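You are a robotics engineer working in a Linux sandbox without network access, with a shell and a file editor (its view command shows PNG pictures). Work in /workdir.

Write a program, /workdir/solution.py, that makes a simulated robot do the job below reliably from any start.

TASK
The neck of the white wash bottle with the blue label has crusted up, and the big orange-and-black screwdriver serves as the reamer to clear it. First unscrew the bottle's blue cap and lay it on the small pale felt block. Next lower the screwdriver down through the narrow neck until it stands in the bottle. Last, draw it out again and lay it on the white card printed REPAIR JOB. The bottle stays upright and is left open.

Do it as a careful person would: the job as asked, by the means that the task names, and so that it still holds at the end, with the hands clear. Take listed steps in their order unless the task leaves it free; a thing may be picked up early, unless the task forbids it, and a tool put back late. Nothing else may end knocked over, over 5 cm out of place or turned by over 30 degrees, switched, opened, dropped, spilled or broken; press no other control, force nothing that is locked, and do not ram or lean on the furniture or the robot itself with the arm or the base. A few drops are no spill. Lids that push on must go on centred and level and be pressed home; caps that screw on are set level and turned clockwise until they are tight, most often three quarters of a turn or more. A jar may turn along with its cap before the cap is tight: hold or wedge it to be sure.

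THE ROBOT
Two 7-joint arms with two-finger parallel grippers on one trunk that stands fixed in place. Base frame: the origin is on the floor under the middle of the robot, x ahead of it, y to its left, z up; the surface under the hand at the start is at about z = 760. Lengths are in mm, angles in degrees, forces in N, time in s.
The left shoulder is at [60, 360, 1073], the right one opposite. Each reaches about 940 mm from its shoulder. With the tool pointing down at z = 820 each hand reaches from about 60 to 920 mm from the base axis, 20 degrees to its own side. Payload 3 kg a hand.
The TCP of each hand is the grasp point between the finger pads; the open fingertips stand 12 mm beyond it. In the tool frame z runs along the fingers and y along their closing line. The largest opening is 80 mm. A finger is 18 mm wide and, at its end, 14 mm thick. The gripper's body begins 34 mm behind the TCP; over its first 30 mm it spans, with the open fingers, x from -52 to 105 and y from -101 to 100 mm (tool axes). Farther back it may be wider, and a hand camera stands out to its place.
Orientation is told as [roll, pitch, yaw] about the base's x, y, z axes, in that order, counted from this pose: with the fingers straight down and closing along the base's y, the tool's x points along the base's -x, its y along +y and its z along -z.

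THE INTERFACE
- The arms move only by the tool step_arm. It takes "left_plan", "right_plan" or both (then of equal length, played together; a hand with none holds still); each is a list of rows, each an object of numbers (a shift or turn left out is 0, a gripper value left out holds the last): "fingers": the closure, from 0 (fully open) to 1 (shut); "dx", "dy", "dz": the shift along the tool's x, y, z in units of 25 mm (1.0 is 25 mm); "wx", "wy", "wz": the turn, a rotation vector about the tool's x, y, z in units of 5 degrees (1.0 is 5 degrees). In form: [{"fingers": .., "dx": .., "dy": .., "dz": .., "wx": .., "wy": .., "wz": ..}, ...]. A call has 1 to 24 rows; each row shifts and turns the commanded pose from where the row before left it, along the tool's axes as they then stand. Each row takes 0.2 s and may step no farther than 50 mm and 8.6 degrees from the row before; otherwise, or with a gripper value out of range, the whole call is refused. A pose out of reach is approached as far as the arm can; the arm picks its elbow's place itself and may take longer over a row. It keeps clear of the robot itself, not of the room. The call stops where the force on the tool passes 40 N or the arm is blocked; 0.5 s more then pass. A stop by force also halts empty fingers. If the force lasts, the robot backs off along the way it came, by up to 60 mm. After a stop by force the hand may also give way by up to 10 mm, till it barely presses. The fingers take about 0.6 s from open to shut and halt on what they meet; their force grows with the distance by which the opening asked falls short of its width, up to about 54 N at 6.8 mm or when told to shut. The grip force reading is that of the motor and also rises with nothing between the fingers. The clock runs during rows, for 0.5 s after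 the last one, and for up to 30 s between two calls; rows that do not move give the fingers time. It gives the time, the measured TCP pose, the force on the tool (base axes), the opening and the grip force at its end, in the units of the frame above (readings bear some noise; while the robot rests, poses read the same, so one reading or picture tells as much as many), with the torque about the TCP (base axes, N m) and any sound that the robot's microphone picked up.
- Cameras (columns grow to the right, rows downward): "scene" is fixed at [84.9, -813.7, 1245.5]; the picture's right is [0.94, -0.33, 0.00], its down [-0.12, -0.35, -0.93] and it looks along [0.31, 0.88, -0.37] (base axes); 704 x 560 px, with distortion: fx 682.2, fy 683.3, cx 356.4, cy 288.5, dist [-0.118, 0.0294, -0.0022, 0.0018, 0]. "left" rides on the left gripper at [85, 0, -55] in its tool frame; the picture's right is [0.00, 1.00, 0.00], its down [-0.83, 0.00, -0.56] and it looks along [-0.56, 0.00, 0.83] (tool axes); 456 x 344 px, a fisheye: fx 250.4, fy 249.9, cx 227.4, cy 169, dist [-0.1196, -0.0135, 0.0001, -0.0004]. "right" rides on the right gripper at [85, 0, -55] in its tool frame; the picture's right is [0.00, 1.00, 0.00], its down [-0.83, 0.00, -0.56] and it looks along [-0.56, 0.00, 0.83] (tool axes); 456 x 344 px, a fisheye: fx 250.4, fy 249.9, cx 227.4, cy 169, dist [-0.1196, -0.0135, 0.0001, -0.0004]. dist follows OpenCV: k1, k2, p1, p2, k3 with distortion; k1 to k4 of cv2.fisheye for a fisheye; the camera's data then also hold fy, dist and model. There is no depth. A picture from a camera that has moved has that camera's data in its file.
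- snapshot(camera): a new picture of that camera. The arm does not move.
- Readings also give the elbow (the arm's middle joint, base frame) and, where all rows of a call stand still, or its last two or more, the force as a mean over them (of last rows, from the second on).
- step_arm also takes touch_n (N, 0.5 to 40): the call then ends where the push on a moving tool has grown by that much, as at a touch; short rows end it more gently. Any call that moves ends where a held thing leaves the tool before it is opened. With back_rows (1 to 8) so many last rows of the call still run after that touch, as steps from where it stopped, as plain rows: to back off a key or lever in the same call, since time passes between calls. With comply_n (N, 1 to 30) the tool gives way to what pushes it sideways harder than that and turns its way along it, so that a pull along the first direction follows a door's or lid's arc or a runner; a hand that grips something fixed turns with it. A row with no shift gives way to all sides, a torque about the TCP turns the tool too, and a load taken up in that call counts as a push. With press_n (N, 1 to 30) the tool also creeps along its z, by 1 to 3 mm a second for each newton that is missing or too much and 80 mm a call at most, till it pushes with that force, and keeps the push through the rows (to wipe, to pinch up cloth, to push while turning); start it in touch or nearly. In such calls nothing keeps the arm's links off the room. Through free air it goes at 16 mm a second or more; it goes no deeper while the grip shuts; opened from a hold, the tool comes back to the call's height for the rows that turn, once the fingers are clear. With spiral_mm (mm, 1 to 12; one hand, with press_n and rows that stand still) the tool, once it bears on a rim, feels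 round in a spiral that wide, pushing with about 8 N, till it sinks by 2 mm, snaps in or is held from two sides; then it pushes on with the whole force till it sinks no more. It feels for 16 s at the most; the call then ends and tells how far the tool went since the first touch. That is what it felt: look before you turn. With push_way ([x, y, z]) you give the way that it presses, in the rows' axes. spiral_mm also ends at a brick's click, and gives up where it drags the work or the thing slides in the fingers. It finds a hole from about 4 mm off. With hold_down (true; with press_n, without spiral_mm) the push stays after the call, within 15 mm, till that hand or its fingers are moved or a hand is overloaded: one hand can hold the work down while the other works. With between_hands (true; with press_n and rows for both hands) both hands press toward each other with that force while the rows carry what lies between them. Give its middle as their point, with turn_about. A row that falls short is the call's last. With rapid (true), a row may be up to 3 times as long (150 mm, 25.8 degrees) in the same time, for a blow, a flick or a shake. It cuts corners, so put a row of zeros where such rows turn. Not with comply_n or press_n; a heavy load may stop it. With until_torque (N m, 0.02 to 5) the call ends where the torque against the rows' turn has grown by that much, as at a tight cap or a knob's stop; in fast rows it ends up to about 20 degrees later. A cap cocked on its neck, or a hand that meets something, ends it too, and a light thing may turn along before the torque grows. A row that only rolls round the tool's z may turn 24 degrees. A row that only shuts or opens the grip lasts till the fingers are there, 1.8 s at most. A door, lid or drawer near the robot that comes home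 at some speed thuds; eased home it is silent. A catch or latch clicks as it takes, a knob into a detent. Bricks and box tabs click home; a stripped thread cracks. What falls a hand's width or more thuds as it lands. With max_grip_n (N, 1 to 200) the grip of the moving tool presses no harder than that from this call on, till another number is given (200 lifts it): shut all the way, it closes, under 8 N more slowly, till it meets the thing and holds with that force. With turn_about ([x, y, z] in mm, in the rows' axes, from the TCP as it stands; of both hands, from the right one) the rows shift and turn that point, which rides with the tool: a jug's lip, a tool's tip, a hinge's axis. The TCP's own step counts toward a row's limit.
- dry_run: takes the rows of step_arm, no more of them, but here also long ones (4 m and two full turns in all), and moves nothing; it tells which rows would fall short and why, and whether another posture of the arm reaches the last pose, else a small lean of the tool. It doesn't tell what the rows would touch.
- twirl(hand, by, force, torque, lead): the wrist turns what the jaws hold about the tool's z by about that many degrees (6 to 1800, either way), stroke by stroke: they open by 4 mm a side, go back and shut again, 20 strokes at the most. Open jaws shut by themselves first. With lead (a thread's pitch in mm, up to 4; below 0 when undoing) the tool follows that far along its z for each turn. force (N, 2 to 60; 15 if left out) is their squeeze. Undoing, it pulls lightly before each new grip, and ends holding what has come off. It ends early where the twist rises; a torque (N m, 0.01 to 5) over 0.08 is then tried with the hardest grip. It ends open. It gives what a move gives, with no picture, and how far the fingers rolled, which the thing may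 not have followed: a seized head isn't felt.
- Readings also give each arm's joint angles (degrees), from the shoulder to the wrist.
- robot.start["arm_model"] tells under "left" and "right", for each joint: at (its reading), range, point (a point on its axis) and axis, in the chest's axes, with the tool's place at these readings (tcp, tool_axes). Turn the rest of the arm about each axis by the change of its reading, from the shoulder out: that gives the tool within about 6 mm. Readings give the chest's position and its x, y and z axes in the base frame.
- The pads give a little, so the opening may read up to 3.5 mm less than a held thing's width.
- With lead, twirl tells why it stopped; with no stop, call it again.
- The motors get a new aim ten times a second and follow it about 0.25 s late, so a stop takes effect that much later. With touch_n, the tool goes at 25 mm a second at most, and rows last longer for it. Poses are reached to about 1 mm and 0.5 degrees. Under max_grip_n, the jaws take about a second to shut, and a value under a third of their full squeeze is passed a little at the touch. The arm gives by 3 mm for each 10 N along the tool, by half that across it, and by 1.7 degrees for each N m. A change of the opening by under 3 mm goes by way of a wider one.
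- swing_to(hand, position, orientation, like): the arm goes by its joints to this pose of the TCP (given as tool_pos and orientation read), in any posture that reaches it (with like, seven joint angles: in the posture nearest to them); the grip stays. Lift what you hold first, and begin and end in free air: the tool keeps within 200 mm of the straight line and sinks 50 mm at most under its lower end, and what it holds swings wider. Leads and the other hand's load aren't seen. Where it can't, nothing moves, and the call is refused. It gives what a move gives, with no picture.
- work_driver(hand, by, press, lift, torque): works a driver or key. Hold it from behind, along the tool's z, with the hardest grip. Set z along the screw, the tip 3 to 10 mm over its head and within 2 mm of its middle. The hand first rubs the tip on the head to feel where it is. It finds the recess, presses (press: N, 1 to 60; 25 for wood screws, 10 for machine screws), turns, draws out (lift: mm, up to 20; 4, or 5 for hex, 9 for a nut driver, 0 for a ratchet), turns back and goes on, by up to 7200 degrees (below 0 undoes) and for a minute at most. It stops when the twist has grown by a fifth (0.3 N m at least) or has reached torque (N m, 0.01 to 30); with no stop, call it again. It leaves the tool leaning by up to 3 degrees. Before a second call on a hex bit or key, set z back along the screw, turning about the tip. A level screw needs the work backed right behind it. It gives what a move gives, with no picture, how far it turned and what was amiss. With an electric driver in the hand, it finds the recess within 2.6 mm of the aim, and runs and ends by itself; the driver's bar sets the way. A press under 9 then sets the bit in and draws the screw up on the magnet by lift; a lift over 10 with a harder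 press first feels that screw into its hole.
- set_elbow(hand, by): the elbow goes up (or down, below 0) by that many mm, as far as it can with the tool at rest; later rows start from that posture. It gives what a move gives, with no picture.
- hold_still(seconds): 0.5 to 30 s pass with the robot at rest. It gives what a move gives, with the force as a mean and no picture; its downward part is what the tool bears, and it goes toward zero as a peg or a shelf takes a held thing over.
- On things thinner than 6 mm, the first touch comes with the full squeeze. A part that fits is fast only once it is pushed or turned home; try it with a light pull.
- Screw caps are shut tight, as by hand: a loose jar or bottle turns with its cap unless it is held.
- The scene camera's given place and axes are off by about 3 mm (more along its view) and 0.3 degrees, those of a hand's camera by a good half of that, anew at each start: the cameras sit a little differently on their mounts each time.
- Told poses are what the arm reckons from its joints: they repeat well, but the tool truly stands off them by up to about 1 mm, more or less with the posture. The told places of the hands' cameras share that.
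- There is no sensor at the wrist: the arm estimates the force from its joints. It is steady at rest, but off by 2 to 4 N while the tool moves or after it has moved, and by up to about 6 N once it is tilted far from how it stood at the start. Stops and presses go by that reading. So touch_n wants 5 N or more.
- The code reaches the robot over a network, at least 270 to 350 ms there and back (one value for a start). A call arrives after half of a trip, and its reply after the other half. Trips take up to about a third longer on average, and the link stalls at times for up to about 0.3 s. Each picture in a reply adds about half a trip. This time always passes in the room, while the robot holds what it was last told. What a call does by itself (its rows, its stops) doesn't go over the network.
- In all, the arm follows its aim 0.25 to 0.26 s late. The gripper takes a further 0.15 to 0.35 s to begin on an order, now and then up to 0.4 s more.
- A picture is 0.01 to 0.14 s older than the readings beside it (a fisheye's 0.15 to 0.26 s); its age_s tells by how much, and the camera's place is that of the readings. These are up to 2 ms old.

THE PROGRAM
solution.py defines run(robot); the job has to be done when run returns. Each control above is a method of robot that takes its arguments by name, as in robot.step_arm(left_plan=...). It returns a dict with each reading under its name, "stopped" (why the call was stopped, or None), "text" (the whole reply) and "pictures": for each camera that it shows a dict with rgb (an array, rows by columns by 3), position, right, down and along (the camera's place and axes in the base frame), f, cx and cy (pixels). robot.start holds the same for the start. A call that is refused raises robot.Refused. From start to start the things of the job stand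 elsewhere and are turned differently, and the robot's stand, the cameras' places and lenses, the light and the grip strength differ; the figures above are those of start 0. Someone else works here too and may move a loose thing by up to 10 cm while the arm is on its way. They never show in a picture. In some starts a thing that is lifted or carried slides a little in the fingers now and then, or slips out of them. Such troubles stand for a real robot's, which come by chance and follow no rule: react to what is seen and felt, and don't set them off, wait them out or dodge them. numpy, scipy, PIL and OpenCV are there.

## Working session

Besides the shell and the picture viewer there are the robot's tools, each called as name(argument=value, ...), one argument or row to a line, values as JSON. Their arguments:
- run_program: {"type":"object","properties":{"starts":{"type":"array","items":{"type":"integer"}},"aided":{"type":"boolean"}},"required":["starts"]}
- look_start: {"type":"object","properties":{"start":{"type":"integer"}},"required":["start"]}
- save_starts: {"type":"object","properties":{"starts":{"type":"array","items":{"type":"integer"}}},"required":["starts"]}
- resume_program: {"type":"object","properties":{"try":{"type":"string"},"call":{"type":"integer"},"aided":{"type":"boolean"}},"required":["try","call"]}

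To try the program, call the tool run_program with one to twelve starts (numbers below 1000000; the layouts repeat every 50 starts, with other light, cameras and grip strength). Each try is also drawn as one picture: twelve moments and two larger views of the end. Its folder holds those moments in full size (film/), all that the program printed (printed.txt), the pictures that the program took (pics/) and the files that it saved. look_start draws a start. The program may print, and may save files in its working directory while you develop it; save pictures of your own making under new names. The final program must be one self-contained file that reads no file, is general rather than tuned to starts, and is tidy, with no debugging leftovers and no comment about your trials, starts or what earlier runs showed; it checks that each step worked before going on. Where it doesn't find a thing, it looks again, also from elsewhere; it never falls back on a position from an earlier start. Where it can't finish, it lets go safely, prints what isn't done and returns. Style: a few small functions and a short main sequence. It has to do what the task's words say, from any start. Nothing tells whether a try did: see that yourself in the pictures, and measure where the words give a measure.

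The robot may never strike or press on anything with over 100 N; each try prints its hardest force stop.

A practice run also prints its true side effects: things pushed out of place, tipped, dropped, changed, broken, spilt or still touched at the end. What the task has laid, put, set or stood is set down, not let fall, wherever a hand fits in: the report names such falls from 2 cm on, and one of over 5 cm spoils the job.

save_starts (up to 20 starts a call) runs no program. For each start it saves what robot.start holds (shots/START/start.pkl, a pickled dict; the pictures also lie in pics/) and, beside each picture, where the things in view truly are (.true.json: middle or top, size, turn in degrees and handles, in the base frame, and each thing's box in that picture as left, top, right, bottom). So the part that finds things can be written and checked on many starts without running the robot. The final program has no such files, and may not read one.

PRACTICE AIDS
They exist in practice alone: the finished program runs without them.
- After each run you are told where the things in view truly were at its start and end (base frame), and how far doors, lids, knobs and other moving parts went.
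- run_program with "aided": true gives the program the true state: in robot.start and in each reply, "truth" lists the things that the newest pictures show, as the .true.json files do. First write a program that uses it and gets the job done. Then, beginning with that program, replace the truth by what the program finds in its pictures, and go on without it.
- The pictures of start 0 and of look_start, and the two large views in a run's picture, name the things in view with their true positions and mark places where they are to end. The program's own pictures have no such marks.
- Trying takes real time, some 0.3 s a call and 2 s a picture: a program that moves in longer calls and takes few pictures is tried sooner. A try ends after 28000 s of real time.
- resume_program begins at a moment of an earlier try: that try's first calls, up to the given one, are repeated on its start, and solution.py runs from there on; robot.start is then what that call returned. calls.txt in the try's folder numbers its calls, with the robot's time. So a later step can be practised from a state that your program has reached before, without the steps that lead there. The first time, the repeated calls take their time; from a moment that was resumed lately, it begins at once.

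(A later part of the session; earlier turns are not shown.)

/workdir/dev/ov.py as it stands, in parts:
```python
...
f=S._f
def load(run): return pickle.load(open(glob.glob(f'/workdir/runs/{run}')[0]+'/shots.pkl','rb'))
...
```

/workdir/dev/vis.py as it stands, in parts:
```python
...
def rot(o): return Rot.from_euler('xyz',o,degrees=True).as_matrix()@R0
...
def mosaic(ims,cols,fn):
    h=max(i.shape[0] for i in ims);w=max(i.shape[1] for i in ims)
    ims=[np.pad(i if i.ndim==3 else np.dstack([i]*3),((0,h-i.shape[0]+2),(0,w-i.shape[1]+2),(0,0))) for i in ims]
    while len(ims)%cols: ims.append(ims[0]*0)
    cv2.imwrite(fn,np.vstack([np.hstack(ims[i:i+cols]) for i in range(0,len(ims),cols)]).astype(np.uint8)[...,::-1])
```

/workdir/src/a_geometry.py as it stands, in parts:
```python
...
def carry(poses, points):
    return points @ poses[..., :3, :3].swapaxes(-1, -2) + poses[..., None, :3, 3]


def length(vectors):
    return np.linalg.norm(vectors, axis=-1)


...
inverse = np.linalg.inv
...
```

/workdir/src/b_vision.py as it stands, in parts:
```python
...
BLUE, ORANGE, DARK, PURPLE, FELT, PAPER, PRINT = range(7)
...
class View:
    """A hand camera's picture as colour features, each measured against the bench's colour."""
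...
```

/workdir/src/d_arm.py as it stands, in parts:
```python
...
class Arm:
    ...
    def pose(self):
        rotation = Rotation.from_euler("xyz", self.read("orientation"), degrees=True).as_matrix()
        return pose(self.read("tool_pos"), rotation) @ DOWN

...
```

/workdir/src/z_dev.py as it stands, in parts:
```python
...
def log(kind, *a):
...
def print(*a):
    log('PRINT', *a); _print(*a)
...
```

View /workdir/dev/o.png

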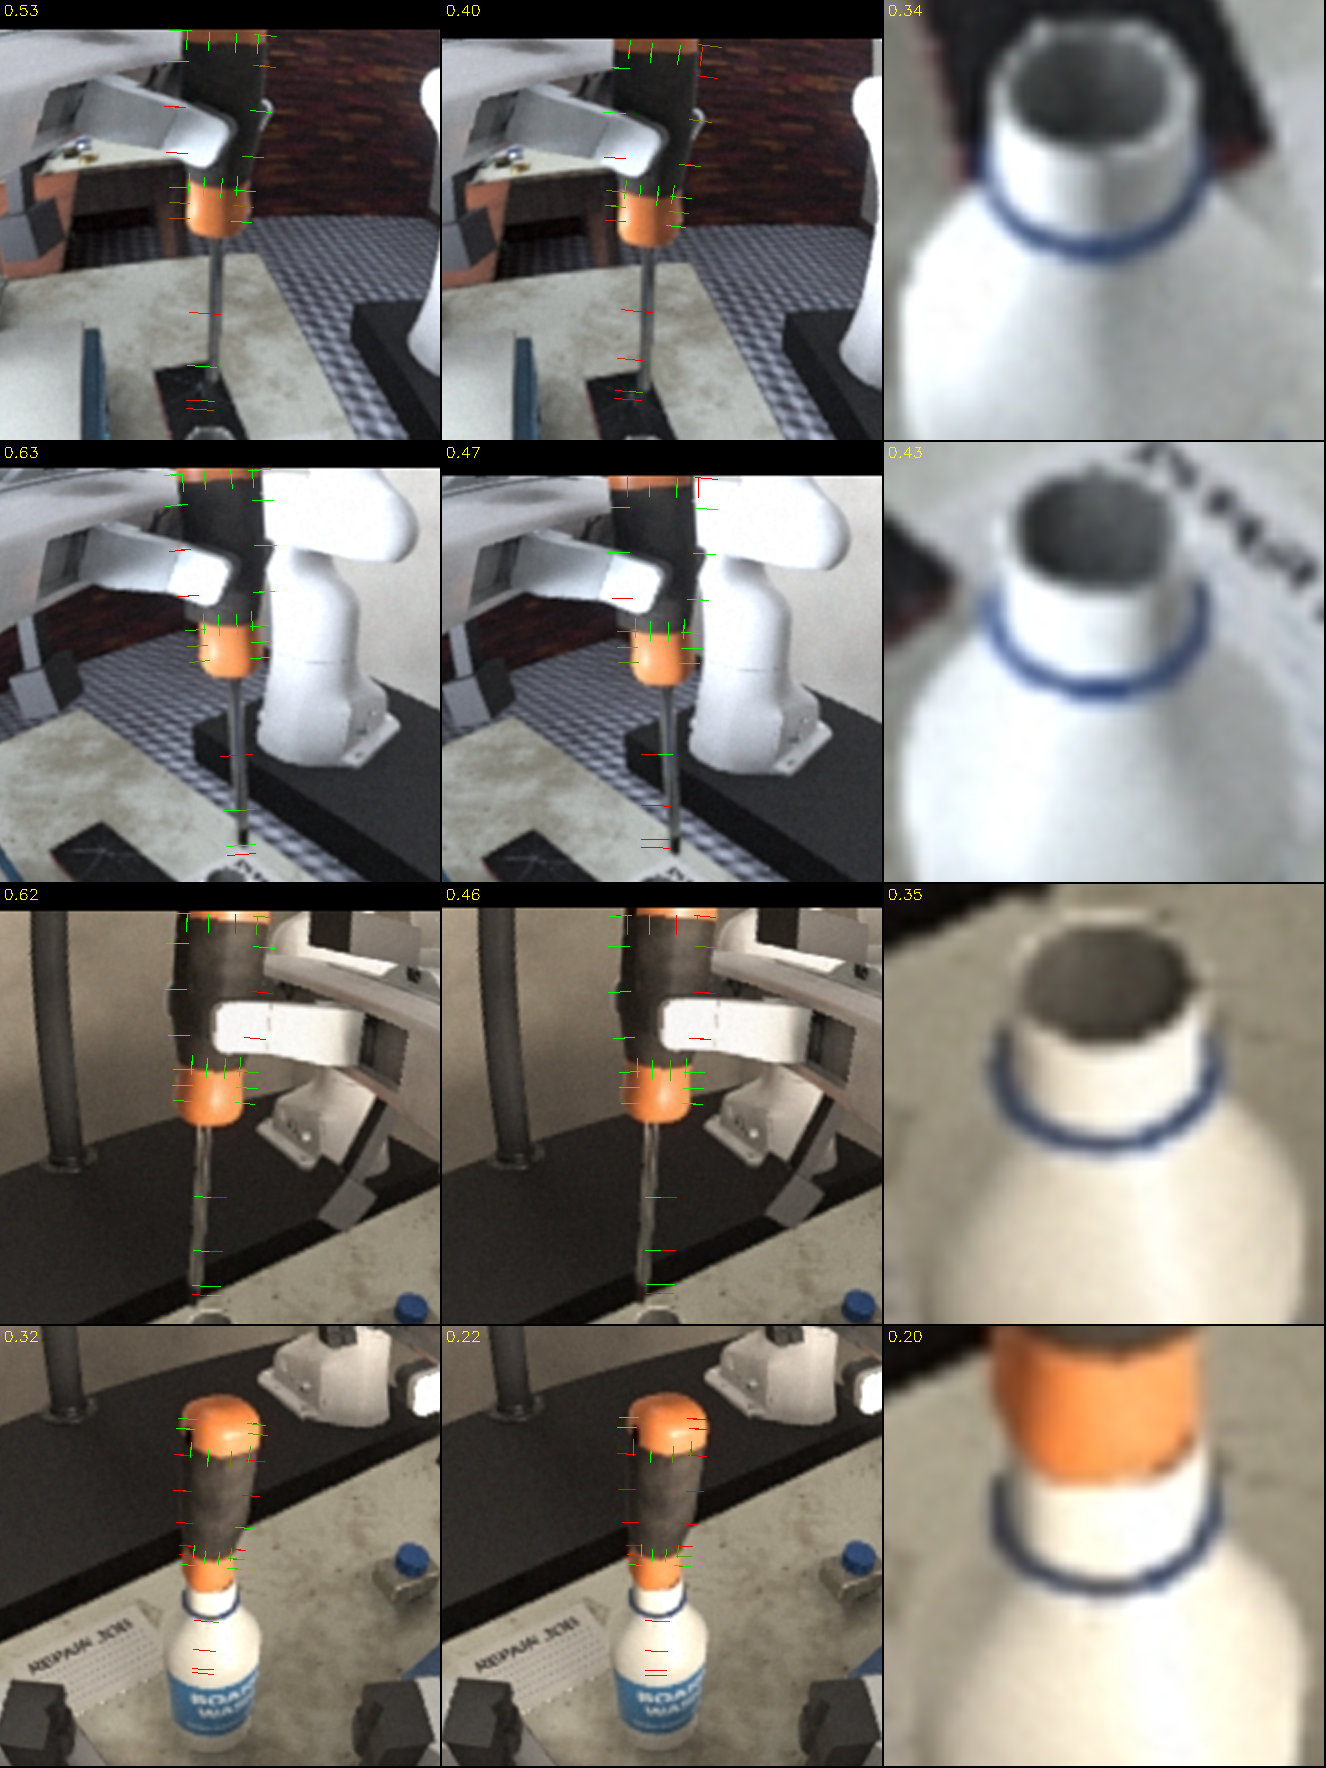

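```bash
cd /workdir && cat > dev/g1.py <<'E'
from ov import *
for run,idx in (('011_start13',range(13,21)),('011_start0',(13,14,18))):
  for i in idx:
    s=load(run)[i]; v=View(s['pic']); o='right' if s['cam']=='left' else 'left'
    T=pose(s['now'][o+'_tool_pos'],vis.rot(s['now'][o+'_orientation'])); t=s['truth']['driver']
    h=carry(inverse(T),np.array([t['handles'][0],t['centre'],v.eye],float))
    d=h[1]-h[0]; fit=inverse(T)@[a[2] for a in s['asked'] if a[1]=='driver'][0]
    print(run,i,'handle',f(h[0]),'centre',f(h[1]),'pitch %.1f out %.1f'%(np.degrees(np.arctan2(d[0],d[2]))-3,np.degrees(np.arcsin(d[1]/length(d)))),'eye',f(h[2]),'fit',f(fit),'tool',f(T))
E
python dev/g1.py; grep -B3 -A3 "grip right 3[12]" runs/011_start13/log.txt | cut -c1-150 | tail -9; sed -n '/standing/,$p' runs/011_start13/log.txt | cut -c1-200 | head -8
```

```text
011_start13 13 handle [-6 -0 -1] centre [48 5 15] pitch 70.2 out 5.1 eye [-20 -192 68] fit [48.3 0.0 16.9 | 0 66 -0] tool [434.8 -87.8 1132.3 | -130 35 92]
011_start13 14 handle [-6 0 -2] centre [48 4 15] pitch 69.8 out 4.2 eye [-62 -192 45] fit [48.6 -0.0 16.0 | -0 69 -0] tool [432.1 -85.4 1089.8 | -134 36 87]
011_start13 15 handle [-6 -1 -0] centre [47 3 16] pitch 69.8 out 3.6 eye [-20 -192 66] fit [48.3 -0.0 17.7 | -0 66 -0] tool [434.0 -86.9 1133.2 | -121 50 83]
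011_start13 16 handle [-6 -0 -1] centre [48 3 16] pitch 70.0 out 3.0 eye [-62 -193 45] fit [47.7 -0.0 18.2 | -0 68 -0] tool [434.3 -86.3 1090.2 | -124 51 80]
011_start13 17 handle [-6 -0 -1] centre [48 3 16] pitch 70.0 out 2.8 eye [-22 -192 66] fit [48.7 -0.0 17.9 | -0 65 -0] tool [435.0 -87.2 1133.0 | -122 51 81]
011_start13 18 handle [-6 0 0] centre [48 4 16] pitch 70.4 out 3.7 eye [-61 -192 46] fit [48.6 -0.0 18.9 | -0 66 -0] tool [434.0 -85.8 1091.2 | -124 51 80]
011_start13 19 handle [-7 0 -1] centre [47 3 16] pitch 70.0 out 2.5 eye [-23 -192 65] fit [47.6 -0.0 17.2 | -0 71 -0] tool [435.1 -86.6 1133.7 | -112 65 73]
011_start13 20 handle [-5 -0 -1] centre [49 2 15] pitch 69.9 out 2.5 eye [-58 -193 54] fit [48.7 -0.0 17.9 | -0 67 -0] tool [435.8 -87.6 1090.8 | -108 62 77]
011_start0 13 handle [-9 -0 1] centre [47 -1 -2] pitch 90.0 out -0.8 eye [4 192 72] fit [44.1 0.0 -0.4 | 0 93 -0] tool [381.3 -118.0 1131.7 | 80 62 -80]
011_start0 14 handle [-10 -0 1] centre [47 -0 -1] pitch 89.5 out 0.0 eye [-42 192 74] fit [45.2 0.0 -1.0 | 0 91 -0] tool [381.3 -117.3 1083.2 | 78 60 -82]
011_start0 18 handle [-8 -0 -0] centre [47 -1 12] pitch 74.8 out -0.2 eye [-37 193 68] fit [44.5 0.0 12.1 | -0 78 -0] tool [380.9 -115.9 1099.9 | 90 68 -72]
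 22.6 standing [436.0 -88.0 915.5 | 0 -170 2] 0.48
 22.6    true {'centre': [435.0, -92.0, 917.0], 'size': [204.0, 34.0, 31.0], 'yaw': -150.0, 'tilt': 90, 'foot_top_z': [813.0, 1020.0], 'handles': [[443.0, -87.0, 972.0]]}
 22.6 step lay_driver 263.10
 24.3 PRINT lay_driver: there is no way to draw the screwdriver out
 24.4 swing L [476 472 1278] [-15 -25 0 115 0 85 0] off 0.20 
 24.4 slide R [435 -86 1134] miss 0.56 0.39 [2 -8 10 130 62 92 -126] F [4 2 2] 
 24.4 swing R [486 -262 1177] [-9 -17 8 122 32 89 -64] off 2.85 
 24.4 swing R [476 -471 1278] [-15 -25 -0 115 -0 85 0] off 0.30 
```

```bash
cd /workdir && cat > dev/f1.py <<'E'
from ov import *
ims=[]
for run,i in (('011_start0',8),('011_start0',19),('011_start13',8)):
    s=load(run)[i]; v=View(s['pic']); rgb=s['pic']['rgb']
    logs=np.log(cv2.GaussianBlur(rgb.astype(np.float32),(0,0),1.0)+6); r,g,b=cv2.split(logs)
    n=lambda x,k:np.clip(128+(x-np.median(x[60:230,90:370]))*k,0,255)
    F=v.features.reshape(7,344,456)
    ims+=[rgb,n(r-b,900),n((r+b)/2-g,2200),np.nan_to_num(np.clip(128+50*(F[FELT if i==8 else PAPER]-np.nanmedian(F[FELT if i==8 else PAPER])),1,255))]
vis.mosaic(ims,4,'/workdir/dev/o.png')
E
python dev/f1.py
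```

```text
(no output)
```

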